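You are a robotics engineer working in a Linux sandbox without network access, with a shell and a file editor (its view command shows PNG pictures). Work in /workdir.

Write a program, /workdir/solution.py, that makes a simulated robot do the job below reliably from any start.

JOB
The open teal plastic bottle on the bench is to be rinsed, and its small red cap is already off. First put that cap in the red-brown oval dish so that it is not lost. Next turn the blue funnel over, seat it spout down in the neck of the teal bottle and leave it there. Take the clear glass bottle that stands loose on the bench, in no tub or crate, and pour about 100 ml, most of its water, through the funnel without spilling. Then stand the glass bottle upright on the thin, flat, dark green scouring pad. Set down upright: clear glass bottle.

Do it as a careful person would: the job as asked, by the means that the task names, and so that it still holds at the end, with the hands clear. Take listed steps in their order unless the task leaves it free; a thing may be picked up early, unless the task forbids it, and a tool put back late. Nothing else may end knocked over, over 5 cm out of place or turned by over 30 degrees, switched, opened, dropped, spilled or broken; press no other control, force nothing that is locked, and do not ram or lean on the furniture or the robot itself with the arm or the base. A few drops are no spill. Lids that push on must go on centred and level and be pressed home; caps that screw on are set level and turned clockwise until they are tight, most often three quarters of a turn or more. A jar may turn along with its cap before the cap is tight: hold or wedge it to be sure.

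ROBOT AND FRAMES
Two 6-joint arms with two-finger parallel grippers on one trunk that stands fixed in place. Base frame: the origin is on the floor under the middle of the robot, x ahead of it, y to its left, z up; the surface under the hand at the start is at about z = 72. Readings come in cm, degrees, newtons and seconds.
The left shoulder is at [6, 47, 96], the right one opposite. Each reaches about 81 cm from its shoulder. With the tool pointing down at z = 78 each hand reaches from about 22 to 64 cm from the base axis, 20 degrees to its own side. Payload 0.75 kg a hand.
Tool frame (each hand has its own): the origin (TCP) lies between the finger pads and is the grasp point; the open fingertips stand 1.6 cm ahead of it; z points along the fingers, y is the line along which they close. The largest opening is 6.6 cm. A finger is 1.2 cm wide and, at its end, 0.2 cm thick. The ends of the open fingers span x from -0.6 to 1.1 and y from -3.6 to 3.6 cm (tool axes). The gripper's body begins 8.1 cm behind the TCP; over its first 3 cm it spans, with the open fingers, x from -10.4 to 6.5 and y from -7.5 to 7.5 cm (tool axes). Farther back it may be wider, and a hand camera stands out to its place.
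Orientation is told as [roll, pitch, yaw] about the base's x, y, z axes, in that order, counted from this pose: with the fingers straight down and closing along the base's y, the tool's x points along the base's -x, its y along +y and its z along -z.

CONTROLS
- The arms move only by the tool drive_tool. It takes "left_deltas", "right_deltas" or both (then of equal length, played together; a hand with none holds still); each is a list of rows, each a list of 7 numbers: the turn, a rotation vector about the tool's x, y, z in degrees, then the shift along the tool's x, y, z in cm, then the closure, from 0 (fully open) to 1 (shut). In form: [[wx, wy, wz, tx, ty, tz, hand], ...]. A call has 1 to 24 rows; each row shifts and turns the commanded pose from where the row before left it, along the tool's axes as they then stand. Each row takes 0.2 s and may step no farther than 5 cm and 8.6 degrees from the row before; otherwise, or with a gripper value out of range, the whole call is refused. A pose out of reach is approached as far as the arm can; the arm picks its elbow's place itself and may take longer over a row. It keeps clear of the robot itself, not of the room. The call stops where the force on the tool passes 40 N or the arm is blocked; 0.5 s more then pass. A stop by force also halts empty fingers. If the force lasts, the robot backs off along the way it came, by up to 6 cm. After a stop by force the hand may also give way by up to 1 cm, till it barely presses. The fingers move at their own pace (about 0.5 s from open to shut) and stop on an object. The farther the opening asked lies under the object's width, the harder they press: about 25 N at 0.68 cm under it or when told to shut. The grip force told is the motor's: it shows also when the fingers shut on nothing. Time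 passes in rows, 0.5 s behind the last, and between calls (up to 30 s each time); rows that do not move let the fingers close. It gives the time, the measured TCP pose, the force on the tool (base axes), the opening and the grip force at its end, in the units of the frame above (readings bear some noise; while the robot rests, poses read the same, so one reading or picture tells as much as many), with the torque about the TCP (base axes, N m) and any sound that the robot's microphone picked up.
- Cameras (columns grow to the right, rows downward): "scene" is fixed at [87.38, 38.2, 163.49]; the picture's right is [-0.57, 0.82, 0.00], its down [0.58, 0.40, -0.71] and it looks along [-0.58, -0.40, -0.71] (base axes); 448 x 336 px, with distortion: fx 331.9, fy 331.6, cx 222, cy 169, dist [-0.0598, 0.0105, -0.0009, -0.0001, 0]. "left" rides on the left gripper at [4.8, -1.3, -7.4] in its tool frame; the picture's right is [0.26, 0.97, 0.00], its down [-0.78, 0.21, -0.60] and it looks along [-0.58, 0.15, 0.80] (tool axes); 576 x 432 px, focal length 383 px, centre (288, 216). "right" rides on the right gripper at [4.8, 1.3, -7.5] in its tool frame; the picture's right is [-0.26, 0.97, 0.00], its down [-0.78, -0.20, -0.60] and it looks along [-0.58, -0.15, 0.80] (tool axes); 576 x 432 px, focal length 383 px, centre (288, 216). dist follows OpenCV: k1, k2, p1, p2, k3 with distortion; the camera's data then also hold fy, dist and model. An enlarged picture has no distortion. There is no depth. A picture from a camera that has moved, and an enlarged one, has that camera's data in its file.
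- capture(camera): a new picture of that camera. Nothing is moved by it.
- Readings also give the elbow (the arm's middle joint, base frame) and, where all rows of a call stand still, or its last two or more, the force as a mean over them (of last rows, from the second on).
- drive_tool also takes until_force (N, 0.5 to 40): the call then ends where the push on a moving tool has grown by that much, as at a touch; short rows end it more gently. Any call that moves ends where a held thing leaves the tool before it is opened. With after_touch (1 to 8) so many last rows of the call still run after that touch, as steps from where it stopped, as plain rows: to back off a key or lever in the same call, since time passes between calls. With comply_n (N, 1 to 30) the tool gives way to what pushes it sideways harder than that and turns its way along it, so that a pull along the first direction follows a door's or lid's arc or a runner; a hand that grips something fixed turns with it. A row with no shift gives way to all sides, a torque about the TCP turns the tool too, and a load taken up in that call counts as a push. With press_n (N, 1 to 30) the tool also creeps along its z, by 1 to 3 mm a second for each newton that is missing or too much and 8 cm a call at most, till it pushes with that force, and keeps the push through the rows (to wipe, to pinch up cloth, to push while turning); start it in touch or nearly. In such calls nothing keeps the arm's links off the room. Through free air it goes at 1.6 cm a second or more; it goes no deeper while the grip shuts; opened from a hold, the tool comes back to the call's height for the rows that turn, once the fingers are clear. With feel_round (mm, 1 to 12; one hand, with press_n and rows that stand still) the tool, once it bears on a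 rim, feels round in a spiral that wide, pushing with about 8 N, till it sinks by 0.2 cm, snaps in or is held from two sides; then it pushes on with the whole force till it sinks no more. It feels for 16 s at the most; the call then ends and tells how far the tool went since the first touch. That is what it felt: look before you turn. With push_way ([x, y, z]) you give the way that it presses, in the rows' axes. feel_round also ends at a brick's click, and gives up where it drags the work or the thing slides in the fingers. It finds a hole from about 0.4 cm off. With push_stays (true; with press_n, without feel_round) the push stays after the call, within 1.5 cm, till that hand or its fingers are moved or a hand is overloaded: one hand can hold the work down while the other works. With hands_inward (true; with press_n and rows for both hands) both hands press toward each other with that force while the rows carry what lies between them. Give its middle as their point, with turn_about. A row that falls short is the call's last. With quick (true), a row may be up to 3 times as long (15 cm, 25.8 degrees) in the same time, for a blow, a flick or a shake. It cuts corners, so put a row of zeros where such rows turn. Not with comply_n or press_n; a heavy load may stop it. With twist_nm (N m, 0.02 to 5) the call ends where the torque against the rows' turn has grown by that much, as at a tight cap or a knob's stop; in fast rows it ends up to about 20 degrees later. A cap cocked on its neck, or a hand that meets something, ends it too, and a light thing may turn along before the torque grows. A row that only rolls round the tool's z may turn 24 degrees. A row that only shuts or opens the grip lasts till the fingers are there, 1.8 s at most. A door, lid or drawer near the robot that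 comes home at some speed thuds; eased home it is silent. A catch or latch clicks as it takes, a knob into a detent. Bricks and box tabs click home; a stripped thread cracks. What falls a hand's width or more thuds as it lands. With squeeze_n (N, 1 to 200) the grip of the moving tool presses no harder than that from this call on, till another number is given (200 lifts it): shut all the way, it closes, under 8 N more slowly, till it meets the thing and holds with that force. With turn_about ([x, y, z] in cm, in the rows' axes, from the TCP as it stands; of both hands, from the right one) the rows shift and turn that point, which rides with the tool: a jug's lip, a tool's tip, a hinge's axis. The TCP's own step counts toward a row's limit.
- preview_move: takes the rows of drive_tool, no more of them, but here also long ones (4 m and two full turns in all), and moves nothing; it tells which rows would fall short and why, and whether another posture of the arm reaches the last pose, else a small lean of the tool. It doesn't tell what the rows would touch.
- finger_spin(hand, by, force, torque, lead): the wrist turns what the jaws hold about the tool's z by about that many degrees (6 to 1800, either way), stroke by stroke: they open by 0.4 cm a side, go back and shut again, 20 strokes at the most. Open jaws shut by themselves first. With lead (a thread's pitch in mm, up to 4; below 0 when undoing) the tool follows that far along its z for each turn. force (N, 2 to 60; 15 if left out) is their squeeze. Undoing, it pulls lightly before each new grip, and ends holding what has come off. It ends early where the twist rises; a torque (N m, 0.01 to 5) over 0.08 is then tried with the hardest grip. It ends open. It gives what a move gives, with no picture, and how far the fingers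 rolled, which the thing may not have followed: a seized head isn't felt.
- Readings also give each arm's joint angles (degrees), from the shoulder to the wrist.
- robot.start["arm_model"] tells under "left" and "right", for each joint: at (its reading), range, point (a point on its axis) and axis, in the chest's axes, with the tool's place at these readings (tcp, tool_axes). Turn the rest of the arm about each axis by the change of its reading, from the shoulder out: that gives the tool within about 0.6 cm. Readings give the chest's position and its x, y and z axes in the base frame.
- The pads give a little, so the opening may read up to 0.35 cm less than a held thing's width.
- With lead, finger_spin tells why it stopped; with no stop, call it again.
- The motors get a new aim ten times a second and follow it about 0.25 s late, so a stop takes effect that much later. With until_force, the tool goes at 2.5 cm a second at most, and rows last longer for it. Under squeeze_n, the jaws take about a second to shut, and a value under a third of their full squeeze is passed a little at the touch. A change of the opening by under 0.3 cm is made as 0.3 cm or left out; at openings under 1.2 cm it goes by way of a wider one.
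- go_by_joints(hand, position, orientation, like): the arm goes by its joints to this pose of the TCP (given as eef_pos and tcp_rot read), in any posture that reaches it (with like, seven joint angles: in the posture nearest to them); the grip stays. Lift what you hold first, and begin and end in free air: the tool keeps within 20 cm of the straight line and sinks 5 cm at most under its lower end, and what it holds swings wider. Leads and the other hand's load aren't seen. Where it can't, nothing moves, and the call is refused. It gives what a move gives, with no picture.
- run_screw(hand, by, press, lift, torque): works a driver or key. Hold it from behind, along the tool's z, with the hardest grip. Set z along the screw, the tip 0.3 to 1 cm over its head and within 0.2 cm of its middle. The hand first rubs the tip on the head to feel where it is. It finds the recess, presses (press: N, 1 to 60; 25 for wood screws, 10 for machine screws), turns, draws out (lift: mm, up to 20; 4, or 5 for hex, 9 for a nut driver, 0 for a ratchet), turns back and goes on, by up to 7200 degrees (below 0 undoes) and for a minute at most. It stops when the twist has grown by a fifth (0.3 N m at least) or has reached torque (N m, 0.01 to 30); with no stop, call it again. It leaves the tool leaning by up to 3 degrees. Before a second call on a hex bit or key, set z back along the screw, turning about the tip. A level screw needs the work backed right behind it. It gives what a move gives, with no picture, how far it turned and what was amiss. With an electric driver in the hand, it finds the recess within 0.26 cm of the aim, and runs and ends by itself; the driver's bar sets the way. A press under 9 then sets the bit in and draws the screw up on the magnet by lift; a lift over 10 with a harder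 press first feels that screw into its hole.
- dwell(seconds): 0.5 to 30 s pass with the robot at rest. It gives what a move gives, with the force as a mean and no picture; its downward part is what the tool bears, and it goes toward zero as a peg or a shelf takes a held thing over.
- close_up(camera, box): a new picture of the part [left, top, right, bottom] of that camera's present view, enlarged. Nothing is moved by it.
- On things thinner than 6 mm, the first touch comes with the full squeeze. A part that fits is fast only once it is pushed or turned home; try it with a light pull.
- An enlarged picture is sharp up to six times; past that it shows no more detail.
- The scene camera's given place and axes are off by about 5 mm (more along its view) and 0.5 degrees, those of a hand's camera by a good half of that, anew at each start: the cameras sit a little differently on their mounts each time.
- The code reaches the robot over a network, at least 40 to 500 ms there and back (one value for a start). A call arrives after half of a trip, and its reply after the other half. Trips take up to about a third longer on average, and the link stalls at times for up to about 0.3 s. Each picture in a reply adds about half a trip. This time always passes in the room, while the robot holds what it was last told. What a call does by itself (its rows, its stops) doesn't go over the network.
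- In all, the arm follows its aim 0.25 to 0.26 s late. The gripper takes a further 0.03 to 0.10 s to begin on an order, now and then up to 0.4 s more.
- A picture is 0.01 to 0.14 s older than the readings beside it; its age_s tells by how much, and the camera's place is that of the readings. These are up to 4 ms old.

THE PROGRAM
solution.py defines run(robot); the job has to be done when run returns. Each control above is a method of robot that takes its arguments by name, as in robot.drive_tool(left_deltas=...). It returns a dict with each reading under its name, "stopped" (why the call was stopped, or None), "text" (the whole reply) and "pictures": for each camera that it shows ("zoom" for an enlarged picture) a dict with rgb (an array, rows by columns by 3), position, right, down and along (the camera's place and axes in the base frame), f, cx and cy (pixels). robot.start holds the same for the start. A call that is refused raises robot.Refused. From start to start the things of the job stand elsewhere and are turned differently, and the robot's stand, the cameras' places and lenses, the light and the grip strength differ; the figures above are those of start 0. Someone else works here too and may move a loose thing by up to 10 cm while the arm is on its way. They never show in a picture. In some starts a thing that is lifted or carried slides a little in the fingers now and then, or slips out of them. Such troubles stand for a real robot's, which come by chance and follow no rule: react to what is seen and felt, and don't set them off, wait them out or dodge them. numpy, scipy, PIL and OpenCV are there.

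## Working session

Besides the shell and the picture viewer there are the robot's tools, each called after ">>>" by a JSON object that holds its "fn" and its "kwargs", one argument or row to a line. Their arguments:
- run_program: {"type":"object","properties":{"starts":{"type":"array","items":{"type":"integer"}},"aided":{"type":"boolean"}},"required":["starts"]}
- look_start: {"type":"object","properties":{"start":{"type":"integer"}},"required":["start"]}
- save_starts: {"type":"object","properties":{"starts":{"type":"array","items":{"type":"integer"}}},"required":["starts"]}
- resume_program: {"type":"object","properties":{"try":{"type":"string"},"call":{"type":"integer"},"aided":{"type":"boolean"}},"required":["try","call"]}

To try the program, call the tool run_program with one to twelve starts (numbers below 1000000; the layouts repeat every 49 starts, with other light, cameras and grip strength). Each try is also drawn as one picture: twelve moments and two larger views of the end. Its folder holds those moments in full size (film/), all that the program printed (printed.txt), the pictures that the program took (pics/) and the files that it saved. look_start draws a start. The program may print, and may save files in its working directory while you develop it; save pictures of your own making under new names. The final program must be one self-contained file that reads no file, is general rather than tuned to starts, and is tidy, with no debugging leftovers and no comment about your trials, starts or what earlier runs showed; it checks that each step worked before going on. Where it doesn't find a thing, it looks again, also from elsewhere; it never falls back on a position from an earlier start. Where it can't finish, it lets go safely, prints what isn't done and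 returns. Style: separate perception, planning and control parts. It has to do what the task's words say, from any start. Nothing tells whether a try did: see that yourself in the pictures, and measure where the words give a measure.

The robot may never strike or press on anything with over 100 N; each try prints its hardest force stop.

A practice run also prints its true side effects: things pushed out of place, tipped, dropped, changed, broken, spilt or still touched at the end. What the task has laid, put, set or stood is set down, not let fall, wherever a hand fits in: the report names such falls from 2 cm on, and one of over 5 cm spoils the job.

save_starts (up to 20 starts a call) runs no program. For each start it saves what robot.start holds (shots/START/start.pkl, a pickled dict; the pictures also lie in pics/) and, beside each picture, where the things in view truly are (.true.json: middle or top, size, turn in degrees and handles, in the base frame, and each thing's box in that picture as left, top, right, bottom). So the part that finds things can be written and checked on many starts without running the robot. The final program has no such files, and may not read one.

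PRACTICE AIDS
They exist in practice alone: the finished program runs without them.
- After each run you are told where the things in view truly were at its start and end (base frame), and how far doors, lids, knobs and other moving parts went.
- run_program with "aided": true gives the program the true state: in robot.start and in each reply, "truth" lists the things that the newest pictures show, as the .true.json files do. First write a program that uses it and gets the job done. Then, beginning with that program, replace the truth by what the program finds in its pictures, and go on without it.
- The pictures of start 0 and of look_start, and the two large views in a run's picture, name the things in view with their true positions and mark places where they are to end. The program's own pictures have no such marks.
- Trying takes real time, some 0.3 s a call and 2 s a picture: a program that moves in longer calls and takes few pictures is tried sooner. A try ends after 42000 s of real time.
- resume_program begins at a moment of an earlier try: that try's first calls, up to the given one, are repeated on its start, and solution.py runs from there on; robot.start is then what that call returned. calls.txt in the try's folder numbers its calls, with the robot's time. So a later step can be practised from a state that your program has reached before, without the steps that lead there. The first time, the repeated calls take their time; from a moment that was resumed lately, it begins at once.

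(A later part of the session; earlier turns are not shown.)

```bash
cd /workdir && cat src/plan.py && cat src/ways.py
```

```text
TALL = BENCH + 36.0  # no other gear on the bench stands higher
STAND = np.array([17.0, 83.0])  # front and top of the robot's own stand
HAND_BALLS = np.array([(0, 0, -10.5, 3.0), (0, 4.8, -9.8, 2.7), (0, -4.8, -9.8, 2.7), (4.4, 0, -8.6, 2.2),
                       (-4.5, 0, -10.8, 2.5), (-8.2, 0, -10.4, 2.6), (0, 0, -14.5, 3.6), (0, 0, -19, 3.8)])
FINGER_BALLS = np.array([(0.4, 0.1, 0.6, 0.9), (0.5, 0.7, -2.2, 1.5), (0.6, 1.2, -5.5, 2.1)])


def moved_balls(T, balls):
    return np.c_[apply(T, balls[:, :3]), balls[:, 3]]


def shifted(T, by):
    return pose(T[:3, :3], T[:3, 3] + by)


def turn_onto(a, b):
    """The least turn that takes direction a to direction b."""
    return turn(np.cross(a, b), np.degrees(np.arccos(np.clip(unit(a) @ unit(b), -1, 1))))


class Room:
    """Where the things are believed to be, and which parts of the bench are taken by other gear."""

    STEP = 2.0
    CELLS = bench_grid((0, 110), (-90, 90), STEP)
    REACH = bench_grid((16, 77), (-58, 56), 1.0).reshape(-1, 3)

    def __init__(self):
        self.poses, self.doubts = {}, {}
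        self.riders = {}  # for a thing: the thing that sits on it, and its pose there
        self.set_clutter(np.ones(self.CELLS.shape[:2], np.uint8))

    def set_clutter(self, taken):
        self.free = np.minimum(cv2.distanceTransform(1 - taken, cv2.DIST_L2, 5), 50) * self.STEP

    def put(self, thing, T, doubt):
        self.poses[thing], self.doubts[thing] = T, doubt
        if thing in self.riders:
            rider, seat = self.riders[thing]
            self.put(rider, T @ seat, doubt)

    def seat(self, rider, base, seat):
        self.riders[base] = rider, seat
        self.put(base, self.poses[base], 1.5)

    def shift(self, thing, by):
        """Move a thing, with what it sits on or carries."""
        base = next((base for base, (rider, _) in self.riders.items() if rider is thing), thing)
        self.put(base, shifted(self.poses[base], by), 1.5)

    def place(self, thing):
        return self.poses[thing][:3, 3]

    def haunts(self, thing):
        """The places on the bench where a thing may be by now."""
        if thing not in self.poses:
            return self.REACH
        return self.REACH[np.linalg.norm(self.REACH - self.place(thing), axis=1) < 14 + self.doubts[thing]]

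    def free_spots(self, thing):
        """Places between the two arms where a thing could stand well clear of all else, the best first."""
        spots, balls = bench_grid((28, 60), (-24, 25), 4.0).reshape(-1, 3), self.balls([thing])
        clear = np.minimum((cdist(spots[:, :2], balls[:, :2]) - balls[:, 3]).min(1), self.clutter_gap(spots) - 5)
        merit = np.minimum(clear, 14) - np.linalg.norm(spots - [44, 0, BENCH], axis=1) / 5
        return [spots[k] for k in np.argsort(-merit)[:20] if clear[k] > 8]

    def note(self, thing, seen):
        """Take a sighting of a thing on the bench into account; True if the thing has been moved."""
        T = pose(turn_onto(seen.T[:3, 2], UP) @ seen.T[:3, :3], [*seen.T[:2, 3], BENCH])
        moved = thing in self.poses and distance(T, self.poses[thing])[0] > 1.6 * (seen.doubt + self.doubts[thing])
        if moved or seen.doubt <= self.doubts.get(thing, np.inf):
            self.put(thing, T, seen.doubt)
        return moved

    def balls(self, skip=()):
        return np.vstack([np.zeros((0, 4))] + [moved_balls(T, t.balls) for t, T in self.poses.items() if t not in skip])

    def clutter_gap(self, points):
        index = np.moveaxis((points[..., :2] - self.CELLS[0, 0, :2]) / self.STEP, -1, 0)
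        return np.hypot(map_coordinates(self.free, index, order=1, mode="nearest"), np.maximum(points[..., 2] - TALL, 0))


def arm_balls(arm, q, loaded=True):
    """Balls round the arm, its hand and its load, for a table of joint angles: centres and radii."""
    fingers = FINGER_BALLS + [0, arm.gap / 2, 0, 0]
    balls = [HAND_BALLS, fingers, fingers * [1, -1, 1, 1]]
    if loaded and arm.load:
        balls.append(moved_balls(arm.hold, arm.load.balls))
    balls = np.vstack(balls)
    elbow, wrist, tcp, R = arm.kin.frames(q)
    links = [elbow + share * (wrist - elbow) for share in np.linspace(0, 0.84, 6)]
    centres = np.concatenate([np.stack(links, 1), tcp[:, None] + balls[:, :3] @ np.swapaxes(R, 1, 2)], 1)
    return centres, np.r_[np.full(len(links), 4.0), balls[:, 3]]


def rest_poses(arm):
    return [pose(tool_axes(0, 90), arm.kin.shoulder + [ahead, 0, 22]) for ahead in (22, 28)]


Plan = namedtuple("Plan", "cost path label")


class Planner:
    """Chooses postures and paths for one arm among the things, the clutter and the other arm."""

    WANTED = np.array([4.0, 4.0, 2.0, 3.0, 7.0])  # cm from: things, other arm, bench, stand, clutter
    NEEDED = np.array([0.2, 1.0, -1.0, 0.0, -1.0])

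    def __init__(self, arm, other, room):
        self.arm, self.other, self.room, self.kin = arm, other, room, arm.kin

    def _other_balls(self, loaded=True):
        centres, radii = arm_balls(self.other, self.other.q[None], loaded)
        return np.c_[centres[0], radii]

    def gaps(self, q, skip=()):
        """The least clearance from each kind of obstacle over a table of joint angles."""
        centres, radii = arm_balls(self.arm, np.atleast_2d(q))
        x, z = centres[..., 0], centres[..., 2]
        found = []
        for balls in (self.room.balls((*skip, self.arm.load, self.other.load)), self._other_balls()):
            apart = cdist(centres.reshape(-1, 3), balls[:, :3]) - balls[:, 3]
            found.append(apart.min(1, initial=50.0).reshape(x.shape))
        found += [z - BENCH, np.hypot(np.maximum(x - STAND[0], 0), np.maximum(z - STAND[1], 0)), self.room.clutter_gap(centres)]
        return np.array([(gap - radii).min() for gap in found])

    def hidden(self, eye, points, skip):
        """The share of the points that things or the other arm hide from an eye."""
        balls = np.vstack([self.room.balls((*skip, self.other.load)), self._other_balls(False)])
        ways = points - eye
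        along = np.clip((balls[:, :3] - eye) @ ways.T / np.sum(ways ** 2, 1), 0, 0.9)
        miss = np.linalg.norm(eye + along[..., None] * ways - balls[:, None, :3], axis=-1)
        return np.mean(np.any(miss < balls[:, 3:], 0))

    def _joint_line(self, first, poses):
        line = [first]
        for T in poses:
            q = self.kin.nearest(T, line[-1])
            if q is None or np.abs(q - line[-1]).max() > 22:
                return None
            line.append(q)
        return np.array(line)

    def _strain(self, line, fine):
        """A cost for postures near a joint's limit, near full stretch or, for fine work, with a straight wrist."""
        room = np.minimum(line - self.kin.limits[:, 0], self.kin.limits[:, 1] - line).min()
        return (3 * ramp(room, 15, 3) ** 2 + 3 * ramp(line[:, 2].min(), 55, 28) ** 2
                + fine * 5 * ramp(np.abs(line[:, 4]).min(), 28, 5) ** 2)

    def lines(self, options, skip=(), fine=True):
        """For options (cost, key poses, label): the feasible ones as (cost, joint line, label), best first."""
        found = []
        for cost, keys, label in options:
            starts = self.kin.solutions(keys[0])
            if not starts or not self.kin.solutions(keys[-1]):
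                continue
            poses = [T for a, b in zip(keys, keys[1:]) for T in straight(a, b, 2.0)]
            for line in filter(lambda line: line is not None, (self._joint_line(q, poses) for q in starts)):
                gaps = self.gaps(line, skip)
                if np.all(gaps > self.NEEDED):
                    crowding = 10 * np.sum(ramp(gaps, self.WANTED, self.NEEDED) ** 2)
                    travel = np.abs(line[0] - self.arm.q).sum() / 200 + 0.5 * (line[0, 4] * self.arm.q[4] < 0)
                    found.append((cost + crowding + travel + self._strain(line, fine), line, label))
        return sorted(found, key=lambda a: a[0])

    def _exits(self, q, waist):
        """This posture, others above it and drawn back from it, and one swung round to this angle of the waist."""
        T = self.kin.forward(q)
        back = unit((self.kin.shoulder - T[:3, 3]) * [1, 1, 0])
        ways = [rise * UP + pull for rise in (0, 6, 12, 20, 28, 36) for pull in (0 * back, 10 * back, 20 * back, -8 * T[:3, 2])]
        return [q, np.r_[waist, q[1:]]] + [a for a in (self.kin.nearest(shifted(T, way), q) for way in ways[1:]) if a is not None]

    def _leg(self, a, b, least, upright):
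        q = np.linspace(a, b, 3 + int(np.abs(b - a).max() / 2.5))
        if upright < 180 and (self.kin.frames(q)[3] @ self.arm.hold[:3, 2])[:, 2].min() < np.cos(np.radians(upright)):
            return False
        return np.all(self.gaps(q[::5]) >= least) and np.all(self.gaps(q) >= least)

    def route(self, goal, care, upright):
        """Joint waypoints to a posture, or None.

        `care` is the share of the wanted clearance that is kept, and `upright` how far the load may lean on the way."""
        start, wanted = self.arm.q, self.NEEDED + care * (self.WANTED - self.NEEDED)
        at_start, at_goal = (np.minimum(self.gaps(q) - 0.4, wanted) for q in (start, goal))
        outs = [q for q in self._exits(start, goal[0]) if self._leg(start, q, at_start, upright)]
        ins = [q for q in self._exits(goal, start[0]) if self._leg(q, goal, at_goal, upright)]
        paths = [np.array([start, a, b, goal]) for a in outs for b in ins]
        paths.sort(key=lambda path: np.linalg.norm(np.diff(path, axis=0) * [1, 1, 1, 0.4, 0.4, 0.2], axis=1).sum())
        for least in (wanted, np.minimum(at_start, at_goal)):
            for path in paths:
                if self._leg(path[1], path[2], least, upright):
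                    return path[1:]
        return None

    def choose(self, options, skip=(), fine=True, then=None):
        """A plan for the best option that can be reached from here, or None. `then` plans what is to follow an option."""
        weighed, open_ = [], []
        for cost, line, label in self.lines(options, skip, fine):
            if len(weighed) < 12 and all(np.abs(line[0] - q).max() > 18 for q in weighed):
                weighed.append(line[0])
                sequel = then(line[-1], label) if then else Plan(0.0, None, None)
                open_ += [(cost + sequel.cost, line[0], label)] if sequel else []
        leans = (30, 50) if self.arm.load is GLASS else (180,)
        for (concession, (care, upright)), (cost, q, label) in product(enumerate(product((1.0, 0.4), leans)), sorted(open_, key=lambda a: a[0])):
            path = self.route(q, care, upright)
            if path is not None:
                return Plan(cost + 2 * concession, path, label)
        return None

    def holding(self, thing, grip, q):
        """A planner for this arm as it would be at q, with a thing in this grip."""
        arm = copy(self.arm)
        arm.q, arm.load, arm.hold = q, thing, centred(inverse(grip))
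        return Planner(arm, self.other, self.room)

    def finding(self, thing, place):
        """A planner for this arm as it would be with both hands empty and at rest, and a thing standing at a place."""
        arms, room = [copy(self.arm), copy(self.other)], copy(self.room)
        for arm in arms:
            arm.q, arm.load, arm.gap = arm.kin.solutions(rest_poses(arm)[0])[0], None, arm.OPENING
        room.poses = {**room.poses, thing: pose(np.eye(3), place)}
        return Planner(*arms, room)

    def placings(self, place, ways):
        """Options that take the load along these ways about a place."""
        return [(cost, [shifted(T, place) @ inverse(self.arm.hold) for T in keys], label) for cost, keys, label in ways]

    def pickings(self, thing, grips):
        """Options that take up a thing by these grips."""
        T = self.room.poses[thing]
        return [(cost, [T @ shifted(grip, stations[0]), T @ grip, shifted(T @ grip, 7 * UP)], (grip, stations))
                for cost, grip, stations in grips]

    def plan_carry(self, errand):
        return self.choose(self.placings(apply(self.room.poses[errand.target], errand.goal), errand.ways), errand.skip)

    def plan_pick(self, errand):
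        """A plan to take up the errand's thing such that it can then be brought to its goal."""
        def then(q, label):
            return self.holding(errand.thing, label[0], q).plan_carry(errand)

        return self.choose(self.pickings(errand.thing, errand.grips), [errand.thing], then=then)

    def viewpoints(self, points, best_range, best_dip, skip=()):
        """Options that aim the hand's camera at the middle of some points."""
        past_fingers = unit([0, -0.38 if self.arm.load else -0.22, 1])
        for azimuth, steeper, farther in product(range(-120, 121, 15), (0, 15, -15, -30), (0, 6, 12, 20, 30)):
            R = tool_axes(azimuth, best_dip + steeper)
            T = pose(R, np.mean(points, 0) - R @ apply(self.arm.mount, (best_range + farther) * past_fingers))
            if self.kin.solutions(T):
                blocked = self.hidden(apply(T, self.arm.mount[:3, 3]), np.array(points), skip)
                yield 15 * blocked + farther / 5 + abs(steeper) / 15, [T], T
TIP, NECK, MOUTH, LABEL, FOOT, PAD_TOP = np.outer([FUNNEL.height, BOTTLE.height, GLASS.height, 5.0, 0, PAD.height], UP)
SEAT = pose(about_y(180.0), 33.25 * UP)  # the seated funnel in the teal bottle's frame
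GLASS_GRIP = 7.8 * UP
OUTFLOW = MOUTH + [0, 0.17, 0]  # the glass bottle pours while its water stands above this point


def cap_grips():
    """Grips are (cost, the tool's pose in the thing's frame, stations on the way in)."""
    return [((90 - dip) / 30, pose(R, 2.3 * UP), [-back * R[:, 2] for back in (10, 5)])
            for azimuth, dip in product(range(-180, 180, 15), (90, 75, 60, 48)) for R in [tool_axes(azimuth, dip)]]


def funnel_grips():
    """Nearly level grips on the spout, so that a roll of the wrist turns the funnel over."""
    return [(dip / 10, pose(R, 8.7 * UP), [-back * R[:, 2] for back in (12, 8, 4.5, 2)])
            for azimuth, dip in product(range(-180, 180, 10), (6, 10)) for R in [tool_axes(azimuth, dip)]]


def glass_grips():
    """Grips just above the label, from which the hand's camera sees the water."""
    return [(abs(dip - 20) / 5, pose(tool_axes(azimuth, dip), GLASS_GRIP + 0.7 * ahead), [-back * ahead for back in (13, 8.5, 4.5)])
            for azimuth, dip in product(range(-180, 180, 10), (20, 25)) for ahead in [about_z(azimuth)[:, 0]]]


def centred(hold):
    """A round thing's pose in the tool's frame once the fingers have shut on it, turned so that the hand comes from its -x side."""
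    axis = unit(hold[:3, 2] * [1, 0, 1])
    return pose(np.c_[np.cross([0, 1, 0], axis), [0, 1, 0], axis], hold[:3, 3] * [1, 0, 1])


def setting_ways(height):
    """Ways are (cost, the load's key poses about its goal, label)."""
    return [(0, [shifted(T, 9 * UP), T], T) for yaw in range(0, 360, 12) for T in [pose(about_z(yaw), height * UP)]]


def funnel_ways():
    over = [pose(about_z(yaw) @ about_y(180.0), TIP) for yaw in range(0, 360, 8)]
    return [(0, [shifted(T, 7 * UP), shifted(T, -UP), shifted(T, -UP - 9 * T[:3, 0])], T) for T in over]


def pouring_ways():
    return [(0, [tipped(yaw, tilt) for tilt in (0, 35, 70, 85, 100)] + [rolled(tipped(yaw, 80), -25)], yaw) for yaw in range(-90, 120, 10)]


def standing_ways(lengthwise):
    """In the middle of the pad or, where the hand has no room there, towards one of its ends."""
    return [(5 * abs(end), [shifted(T, 8 * UP), T, shifted(T, -9 * T[:3, 0])], T)
            for yaw, end in product(range(0, 360, 10), (0, 1, -1)) for T in [pose(about_z(yaw), 2.4 * end * lengthwise)]]


def tipped(yaw, tilt):
    """The glass bottle's pose about the middle of the funnel's rim, tipped to its left by `tilt` degrees."""
    R = about_z(yaw) @ turn([1, 0, 0], -tilt)
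    if tilt < 70:
        return pose(R, apply(tipped(yaw, 70), GLASS_GRIP) + 9 * ramp(tilt, 70, 0) * UP - R @ GLASS_GRIP)
    mouth = about_z(yaw) @ [0, -2.0, np.interp(tilt, (70, 80, 90), (7.5, 5.4, 4.4))]
    return pose(R, mouth - R @ MOUTH)


def rolled(T, degrees):
    """The glass bottle raised a little and rolled about its axis, which shows its underside to the hand's camera."""
    return shifted(T, abs(degrees) / 15 * UP) @ pose(about_z(degrees), FOOT)


def pouring_tilt(volume):
    """The tilt at which the glass bottle pours till this many millilitres are left."""
    tilts = np.arange(101.0, 80.0, -0.5)
    ups = [turn([1, 0, 0], -tilt)[2] for tilt in tilts]
    return np.interp(volume, [water_volume(up, up @ OUTFLOW) for up in ups], tilts)


# A thing, the hands that may take it, its grips, the finger gaps that mean it is held and the squeeze for it;
# the point on it that goes to a goal on a target, the ways about that goal, and the things that it may touch there.
Errand = namedtuple("Errand", "thing sides grips widths squeeze point target goal ways skip")
CAP_TO_DISH = Errand(CAP, ("left", "right"), cap_grips(), (3.0, 3.9), 12, FOOT, DISH, FOOT, setting_ways(0.9), [DISH])
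FUNNEL_TO_NECK = Errand(FUNNEL, ("left", "right"), funnel_grips(), (1.0, 2.4), 200, TIP, BOTTLE, NECK, funnel_ways(), [BOTTLE])
GLASS_TO_FUNNEL = Errand(GLASS, ("right",), glass_grips(), (4.8, 6.0), 200, LABEL, FUNNEL, FOOT, pouring_ways(), [])
GLASS_TO_PAD = Errand(GLASS, ("right", "left"), glass_grips(), (4.8, 6.0), 200, FOOT, PAD, PAD_TOP, None, [PAD])
```

```bash
cd /workdir && cat src/see.py
```

```text
def ring(height, a, b=None, squareness=2.0, count=48):
    t = np.linspace(0, 2 * np.pi, count, endpoint=False)
    c, s = np.cos(t), np.sin(t)
    x, y = np.sign(c) * np.abs(c) ** (2 / squareness), np.sign(s) * np.abs(s) ** (2 / squareness)
    return np.c_[a * x, (a if b is None else b) * y, np.full(count, float(height))]


def solid(*rings):
    """A convex body, given by its level sections."""
    return np.vstack([ring(*r) for r in rings])


def horizon(points, eye):
    """Corners of a convex body's outline as seen from `eye`, and the outward normals of the edges that follow them."""
    d = points - eye
    d /= np.linalg.norm(d, axis=1, keepdims=True)
    middle = unit(d.mean(0))
    u = unit(np.cross(middle, [0.3, 0.5, 0.81]))
    flat = np.c_[d @ u, d @ np.cross(middle, u)] / np.maximum(d @ middle, 0.02)[:, None]
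    order = cv2.convexHull((flat * 1000).astype(np.float32), returnPoints=False)[:, 0]
    normals = np.cross(d[order], np.roll(d[order], -1, 0))
    normals /= np.linalg.norm(normals, axis=1, keepdims=True) + 1e-15
    return points[order], normals * -np.sign(normals @ middle)[:, None]


class Patch:
    """A region of one colour: the union of some convex bodies."""

    def __init__(self, colour, *bodies):
        self.colour, self.bodies = colour, bodies

    def outline(self, T, eye, count):
        """About `count` points spread along the outline, and the outward directions there."""
        hulls = [horizon(apply(T, body), eye) for body in self.bodies]
        runs = [np.r_[0, np.cumsum(np.linalg.norm(np.cross(np.roll(p, -1, 0) - p, p - eye), axis=1))] for p, _ in hulls]
        step = sum(run[-1] for run in runs) / count
        points, normals = [], []
        for k, ((corners, outward), run) in enumerate(zip(hulls, runs)):
            at = np.interp(np.arange(0, run[-1], step), run, np.arange(len(run)))
            edge = np.minimum(at.astype(int), len(corners) - 1)
            p = corners[edge] + (at - edge)[:, None] * (np.roll(corners, -1, 0) - corners)[edge]
            beside = p + 0.08 * outward[edge] - eye
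            free = np.ones(len(p), bool)
            for _, other in hulls[:k] + hulls[k + 1:]:
                free &= (beside @ other.T).max(1) > 0
            points.append(p[free])
            normals.append(outward[edge][free])
        return np.vstack(points), np.vstack(normals)


class Band(Patch):
    """The near half of a strip round a cylinder."""

    def __init__(self, colour, radius, low, high):
        super().__init__(colour)
        self.radius, self.low, self.high = radius, low, high

    def outline(self, T, eye, count):
        x, y, _ = apply(inverse(T), eye)
        half = np.arccos(min(self.radius / np.hypot(x, y), 0.99))
        along = np.arctan2(y, x) + half * np.linspace(-0.75, 0.75, count // 4)
        points, edges, ways = [], [], []
        for a, heights, up in ((along, self.high, 1), (along, self.low, -1),
                               (np.arctan2(y, x) + half, np.linspace(self.low + 0.3, self.high - 0.3, count // 4), 0),
                               (np.arctan2(y, x) - half, np.linspace(self.low + 0.3, self.high - 0.3, count // 4), 0)):
            a, heights = np.broadcast_arrays(a, heights)
            out = np.c_[np.cos(a), np.sin(a), 0 * a]
            points.append(self.radius * out + heights[:, None] * UP)
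            edges.append(np.cross(UP, out) if up else 0 * out + UP)
            ways.append(0 * out + up * UP if up else out)
        points, edges, ways = apply(T, np.vstack(points)), np.vstack(edges) @ T[:3, :3].T, np.vstack(ways) @ T[:3, :3].T
        normals = np.cross(edges, points - eye)
        normals /= np.linalg.norm(normals, axis=1, keepdims=True)
        return points, normals * np.sign(np.sum(normals * ways, 1))[:, None]


class Thing:
    """What the program knows of a thing. Its frame lies in the middle of its foot, z up."""

    def __init__(self, name, patches, balls, height, yaws=(0,), enough=0.55):
        self.name, self.patches, self.height, self.yaws, self.enough = name, patches, height, yaws, enough
        self.balls = np.array(balls, float)


def balls_round(height, a, b, radius, count):
    return [(*p, radius) for p in ring(height, a, b, count=count)]


RED = Colour((-14, -8, 7, 11), (100, 135), (35, 55))
RED_BROWN = Colour((-2, 3, 14, 19), (80, 115), (20, 35))
BLUE = Colour((200, 210, 250, 262), (25, 55))
TEAL = Colour((156, 166, 196, 206), (30, 60), (8, 16), too_vivid=(185, 235))
DARK_GREEN = Colour((100, 118, 163, 172), (30, 50))
YELLOW_GREEN = Colour((35, 41, 120, 135), (85, 125), (30, 50))
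CUSHION = Colour((230, 245, 345, 355), (20, 40), (5, 12))
GEAR_COLOURS = Colour((-20, -10, 20, 26), (140, 170)), Colour((140, 150, 240, 250), (130, 160))

CAP = Thing("red cap", [Patch(RED, solid((0, 1.8), (2.55, 1.78), (2.8, 1.6)))], [(0, 0, 1.4, 2.0)], 2.8, enough=0.72)
DISH = Thing("oval dish", [Patch(RED_BROWN, solid((0, 6.8, 3.4, 2.8), (2.8, 8.4, 4.8, 2.8)))],
             balls_round(1.7, 7.4, 4.0, 1.3, 16), 3.0, range(0, 180, 20))
FUNNEL = Thing("funnel", [Patch(BLUE, solid((0, 5.75), (0.7, 5.75)), solid((0.7, 5.42), (7.56, 0.78)),
                                 solid((7.56, 0.78), (12.5, 0.57)))],
               balls_round(0.9, 4.8, 4.8, 1.1, 12) + [(0, 0, 2.6, 3.4), (0, 0, 6, 1.6), (0, 0, 9, 0.9), (0, 0, 11.8, 0.7)], 12.5)
BOTTLE = Thing("teal bottle", [Patch(TEAL, solid((0, 4.1, 3.2, 2.6), (0.8, 4.4, 3.5, 2.6), (16.4, 4.4, 3.5, 2.6),
                                                 (17.9, 3.75, 3.1, 2.6), (22.3, 1.73)),
                                     solid((22.3, 1.73), (23.1, 1.51)), solid((23.1, 1.51), (24.5, 1.51)))],
               [(0, 0, z, 4.6) for z in (3, 6, 9, 12, 15)] + [(0, 0, 19.5, 3.0), (0, 0, 22.5, 2.0), (0, 0, 24.8, 1.9)], 24.5, (0, 45, 90, 135))
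GLASS = Thing("glass bottle", [Band(YELLOW_GREEN, 2.95, 3.1, 6.66)],
              [(0, 0, z, 3.2) for z in (2.5, 5, 7.5, 10, 13, 16)] + [(0, 0, 19, 2.2), (0, 0, 21.5, 1.9)], 22.8, enough=0.42)
PAD = Thing("scouring pad", [Patch(DARK_GREEN, solid((0, 6.25, 4.4, 30), (0.5, 6.25, 4.4, 30)))], [(0, 0, 0, 0.5)], 0.5, range(0, 180, 20))
THINGS = (BOTTLE, GLASS, FUNNEL, DISH, CAP, PAD)


def finger_bodies(gap):
    """The two fingers as convex bodies in the tool's frame."""
    corners = np.array([(-0.3, 0, 1.7), (1.15, 0, 1.7), (-0.3, 0.35, 1.7), (1.15, 0.35, 1.7),
                        (-1.3, 0, -4), (2.6, 0, -4), (-1.3, 2.4, -4), (2.6, 2.4, -4), (-1.6, 0, -7), (2.6, 0, -7)])
    return [(corners + [0, gap / 2 - 0.08, 0]) * [1, side, 1] for side in (1, -1)]


class Sighting:
    """A thing's pose as one view shows it; `support` is the share of its outline in view that lies on an edge."""

    def __init__(self, T, view, support, in_view):
        self.T, self.view, self.support, self.in_view = T, view, support, in_view
        self.range = np.linalg.norm(T[:3, 3] - view.eye)
        self.doubt = 1.3 if view.hand is None else 0.4 + 0.05 * self.range


def search(view, thing, places, turns, keep):
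    """The likeliest poses among these places and turns, by the thing's colour inside and outside its outline."""
    patch = thing.patches[0]
    likeness = view.likeness(patch.colour)
    tiles = np.round((places - places.mean(0)) / 12.0)
    found = []
    for tile in np.unique(tiles, axis=0):
        here = places[np.all(tiles == tile, axis=1)]
        for R in turns:
            points, normals = patch.outline(pose(R, here.mean(0)), view.eye, 64)
            points, middle = points - here.mean(0), points.mean(0) - here.mean(0)
            tinted = view.sample(likeness, here[:, None] + (points[::4] + middle) / 2).mean(1)
            tinted += view.sample(likeness, here[:, None] + (points - 0.4 * normals)[::2]).mean(1)
            some = here[tinted > 0.1]
            if len(some):
                at = some[:, None] + points
                shown = view.sample(view.open, at)
                inner, outer = view.sample(likeness, at - 0.4 * normals), view.sample(likeness, at + 0.7 * normals)
                core = view.sample(likeness, (at + some[:, None] + middle) / 2)
                score = np.sum(shown * (0.8 * inner + 0.2 * core - 0.7 * outer), 1) / (shown.sum(1) + 0.15 * len(points))
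                found.append((score.max(), pose(R, some[score.argmax()])))
    best = []
    for score, T in sorted(found, key=lambda a: -a[0]):
        if score > 0.12 and len(best) < keep and all(distance(T, other)[0] > 4 for other in best):
            best.append(T)
    return best


def edges_near(view, colour, points, normals, reach):
    """How far along the normals (pixels) the colour ends, and how clearly."""
    scale = np.linalg.norm(points - view.eye, axis=1) / view.f
    step = max(0.25, reach / 12)
    width = max(3, round(1.5 / step))
    t = step * np.arange(-12 - width, 13 + width)
    line = points[:, None] + normals[:, None] * (scale[:, None] * t)[..., None]
    total = np.cumsum(view.sample(view.likeness(colour), line), 1)
    inner, outer = (total[:, width:-width] - total[:, :-2 * width]) / width, (total[:, 2 * width:] - total[:, width:-width]) / width
    t = t[width:-width]
    shown = view.sample(view.open, line)
    shown = shown[:, :-2 * width] * shown[:, 2 * width:] > 0.98
    strength = (inner - outer) * shown
    best = np.argmax(strength * (1 - 0.4 * (t / reach) ** 2), 1)
    rows = np.arange(len(points))
    if reach > 3:
        return t[best] + step / 2, strength[rows, best]
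    rgb = view.sample(view.smooth, line)
    contrast = np.linalg.norm(rgb[:, width + 2:2 - width] - rgb[:, width - 2:-2 - width], axis=-1)
    sharp = np.argmax(contrast * (np.abs(t - t[best][:, None]) < 2.1), 1)
    return t[sharp], strength[rows, best]


def fit(view, thing, start, slack=(3.0, 1.5, 4.0), reach=1.5):
    """Fit a thing's outline to a view. `slack` is how far it may be from `start`: across and along its axis (cm), and in tilt."""
    T, middle = start, [0, 0, thing.height / 2]
    (across, along, tilt), axes = slack, start[:3, :3]
    prior = 1 / np.array([across, across, along, *np.radians([tilt, tilt, 30.0 if len(thing.yaws) > 1 else 0.01])])
    widest = reach * view.f / np.linalg.norm(apply(T, middle) - view.eye)
    for pixels in [r for r in (48, 24, 24, 12, 12, 6, 6) if r < max(1.5 * widest, 7)] + [3, 3]:
        rows, offsets, shown, total = [], [], 0, 0
        centre = apply(T, middle)
        for patch in thing.patches:
            points, normals = patch.outline(T, view.eye, 160)
            offset, strength = edges_near(view, patch.colour, points, normals, pixels)
            gain = view.f / np.linalg.norm(points - view.eye, axis=1)
            rows.append((np.c_[normals @ axes, np.cross(points - centre, normals) @ axes] * gain[:, None])[strength > 0.3])
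            offsets.append(offset[strength > 0.3])
            shown, total = shown + view.shows(points).sum(), total + len(points)
        J, e = np.vstack(rows), np.concatenate(offsets)
        if len(e) < 8:
            return Sighting(T, view, 0.0, shown / total)
        moved = np.r_[(centre - apply(start, middle)) @ axes, np.radians(rotvec(axes.T @ T[:3, :3]))]
        x = np.zeros(6)
        for spread in (pixels, pixels / 2, pixels / 3, pixels / 4, pixels / 4):
            w = 0.1 / (pixels / 4) ** 2 / (1 + ((e - J @ x) / spread) ** 2)
            x = np.linalg.solve(J.T @ (J * w[:, None]) + np.diag(prior ** 2), J.T @ (w * e) - prior ** 2 * moved)
        R = axes @ from_rotvec(np.degrees(moved[3:] + x[3:]))
        T = pose(R, centre + axes @ x[:3] - R @ middle)
    tolerance = 1.2 + 0.04 * np.linalg.norm(J[:, :3], axis=1)
    return Sighting(T, view, np.sum(np.abs(e - J @ x) < tolerance) / max(shown, 1), shown / total)


def spot(view, thing, places):
    """A sighting of a thing that stands on the bench at one of the places, or None."""
    slack = (3.0, 0.6, 1.0) if view.hand is None else (3.0, 2.0, 4.0)
    seen = [fit(view, thing, T, slack) for T in search(view, thing, places, [about_z(yaw) for yaw in thing.yaws], 3)]
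    seen = [s for s in seen if s.support > thing.enough and s.in_view > 0.55 and abs(s.T[2, 3] - BENCH) < 1.5 + 0.07 * s.range]
    return max(seen, key=lambda s: s.support, default=None)


def track(view, thing, T, spread, turns=None, tilt=4.0):
    """A sighting of a thing within about `spread` cm of where it is expected, or None."""
    steps = np.linspace(-spread, spread, 17)
    across = np.stack(np.meshgrid(steps, steps), -1).reshape(-1, 2) @ view.frame[:3, :2].T
    along = spread * unit(T[:3, 3] - view.eye)
    starts = [start for depth in (0, -0.6, 0.6)
              for start in search(view, thing, T[:3, 3] + depth * along + across, turns or [T[:3, :3]], 1)]
    seen = [fit(view, thing, start, (spread, spread, tilt), reach) for start in starts + [T] for reach in (0.5, 1.2)]
    seen = [s for s in seen if s.support > 0.45 and s.in_view > 0.1 and distance(s.T, T)[0] < 2 * spread + 0.03 * s.range]
    return max(seen, key=lambda s: s.support - 0.02 * distance(s.T, T)[0] / spread, default=None)


def near_wall(view, T, radius, heights, angles):
    """A table of points on a cylinder about the z axis of T, in that frame; the angles count from the side facing the camera."""
    x, y, _ = apply(inverse(T), view.eye)
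    z, angle = np.meshgrid(heights, np.arctan2(y, x) + angles, indexing="ij")
    return np.stack([radius * np.cos(angle), radius * np.sin(angle), z], -1)


def slid_glass(view, T):
    """The pose of the held glass bottle, which may have slid along its axis since it was at T, or None."""
    label, slides = GLASS.patches[0], np.arange(-3.0, 3.0, 0.025)
    wall = near_wall(view, T, label.radius, label.high + slides, np.linspace(-0.7, 0.7, 40))
    total = np.cumsum(view.sample(view.likeness(label.colour), apply(T, wall)).mean(1))
    top_edge = (total[12:-24] - total[:-36]) / 12 - (total[36:] - total[12:-24]) / 24
    return T @ pose(np.eye(3), slides[12 + top_edge.argmax()] * UP) if top_edge.max() > 0.4 else None


def offset_between(views, first, second, spread):
    """From a point on one thing to a point on another, each given as (thing, expected pose, point), by the views that show both.

    A camera's own error cancels in this. Returns the offset and the first view's two sightings, or None."""
    weight, total, pairs = np.zeros((3, 3)), np.zeros(3), []
    for view in views:
        a, b = (track(view, thing, T, spread, tilt=6.0) for thing, T, _ in (first, second))
        if a and b:
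            start, end = apply(a.T, first[2]), apply(b.T, second[2])
            ray = unit(end - view.eye)
            W = np.eye(3) - (1 - (5 / b.range) ** 2) * np.outer(ray, ray)
            weight, total = weight + W, total + W @ (end - start)
            pairs.append((a, b))
    return (np.linalg.solve(weight, total), *pairs[0]) if pairs else None


def cap_in_dish(view, dish):
    """A sighting of the cap on the floor of the dish, against which it stands out by its brightness alone, or None."""
    floor = apply(dish, np.vstack([ring(0.5, a, a / 2) for a in (2, 4, 6)]))
    dark = np.median(view.sample(view.hsv[2], floor[:, None])[view.shows(floor)]) if view.shows(floor).any() else 255.0
    bright = Colour((-14, -8, 12, 16), (80, 110), (1.2 * dark, 1.45 * dark))
    top = Thing(CAP.name, [Patch(bright, solid((2.6, 1.7), (2.8, 1.65)))], CAP.balls, CAP.height)
    places = apply(dish, bench_grid((-6, 6.1), (-3, 3.1), 0.4).reshape(-1, 3) + (0.4 - BENCH) * UP)
    seen = [fit(view, top, T, (1.0, 0.7, 4.0), 0.5) for T in search(view, top, places, [dish[:3, :3]], 2)]
    return max((s for s in seen if s.support > 0.45 and s.in_view > 0.5), key=lambda s: s.support, default=None)


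def bench_grid(xs, ys, step):
    return np.stack(np.meshgrid(np.arange(*xs, step), np.arange(*ys, step), BENCH, indexing="ij"), -1)[:, :, 0]


def find_clutter(views, cells, poses):
    """The bench cells that every view of them shows covered by crates or tubs, which are large and strongly coloured.

    `poses` are those of the job's things, which do not count."""
    seen, bare = np.zeros(cells.shape[:2], bool), np.zeros(cells.shape[:2], bool)
    for view in views:
        for thing, T in poses.items():
            view.screen(apply(T, np.vstack(thing.patches[0].bodies or [solid((0, 3), (thing.height, 2))])), 8 if view.hand else 3)
        gear = np.zeros_like(view.open)
        for colour in GEAR_COLOURS:
            vivid = cv2.morphologyEx(np.uint8(view.likeness(colour) * view.open > 0.5), cv2.MORPH_OPEN, np.ones((3, 3), np.uint8))
            for contour in cv2.findContours(vivid, cv2.RETR_EXTERNAL, cv2.CHAIN_APPROX_SIMPLE)[0]:
                if cv2.contourArea(cv2.convexHull(contour)) > (0.06 * view.f) ** 2:
                    cv2.fillConvexPoly(gear, cv2.convexHull(contour), 1.0)
        shown, covered = view.shows(cells), view.sample(gear, cells) > 0.5
        seen |= shown & covered
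        bare |= shown & ~covered & (view.sample(cv2.blur(view.likeness(CUSHION), (9, 9)), cells) < 0.2)
    for T in poses.values():
        bare |= np.linalg.norm(cells - T[:3, 3], axis=-1) < 10
    return cv2.morphologyEx(np.uint8(seen & ~bare), cv2.MORPH_OPEN, np.ones((3, 3), np.uint8))
```

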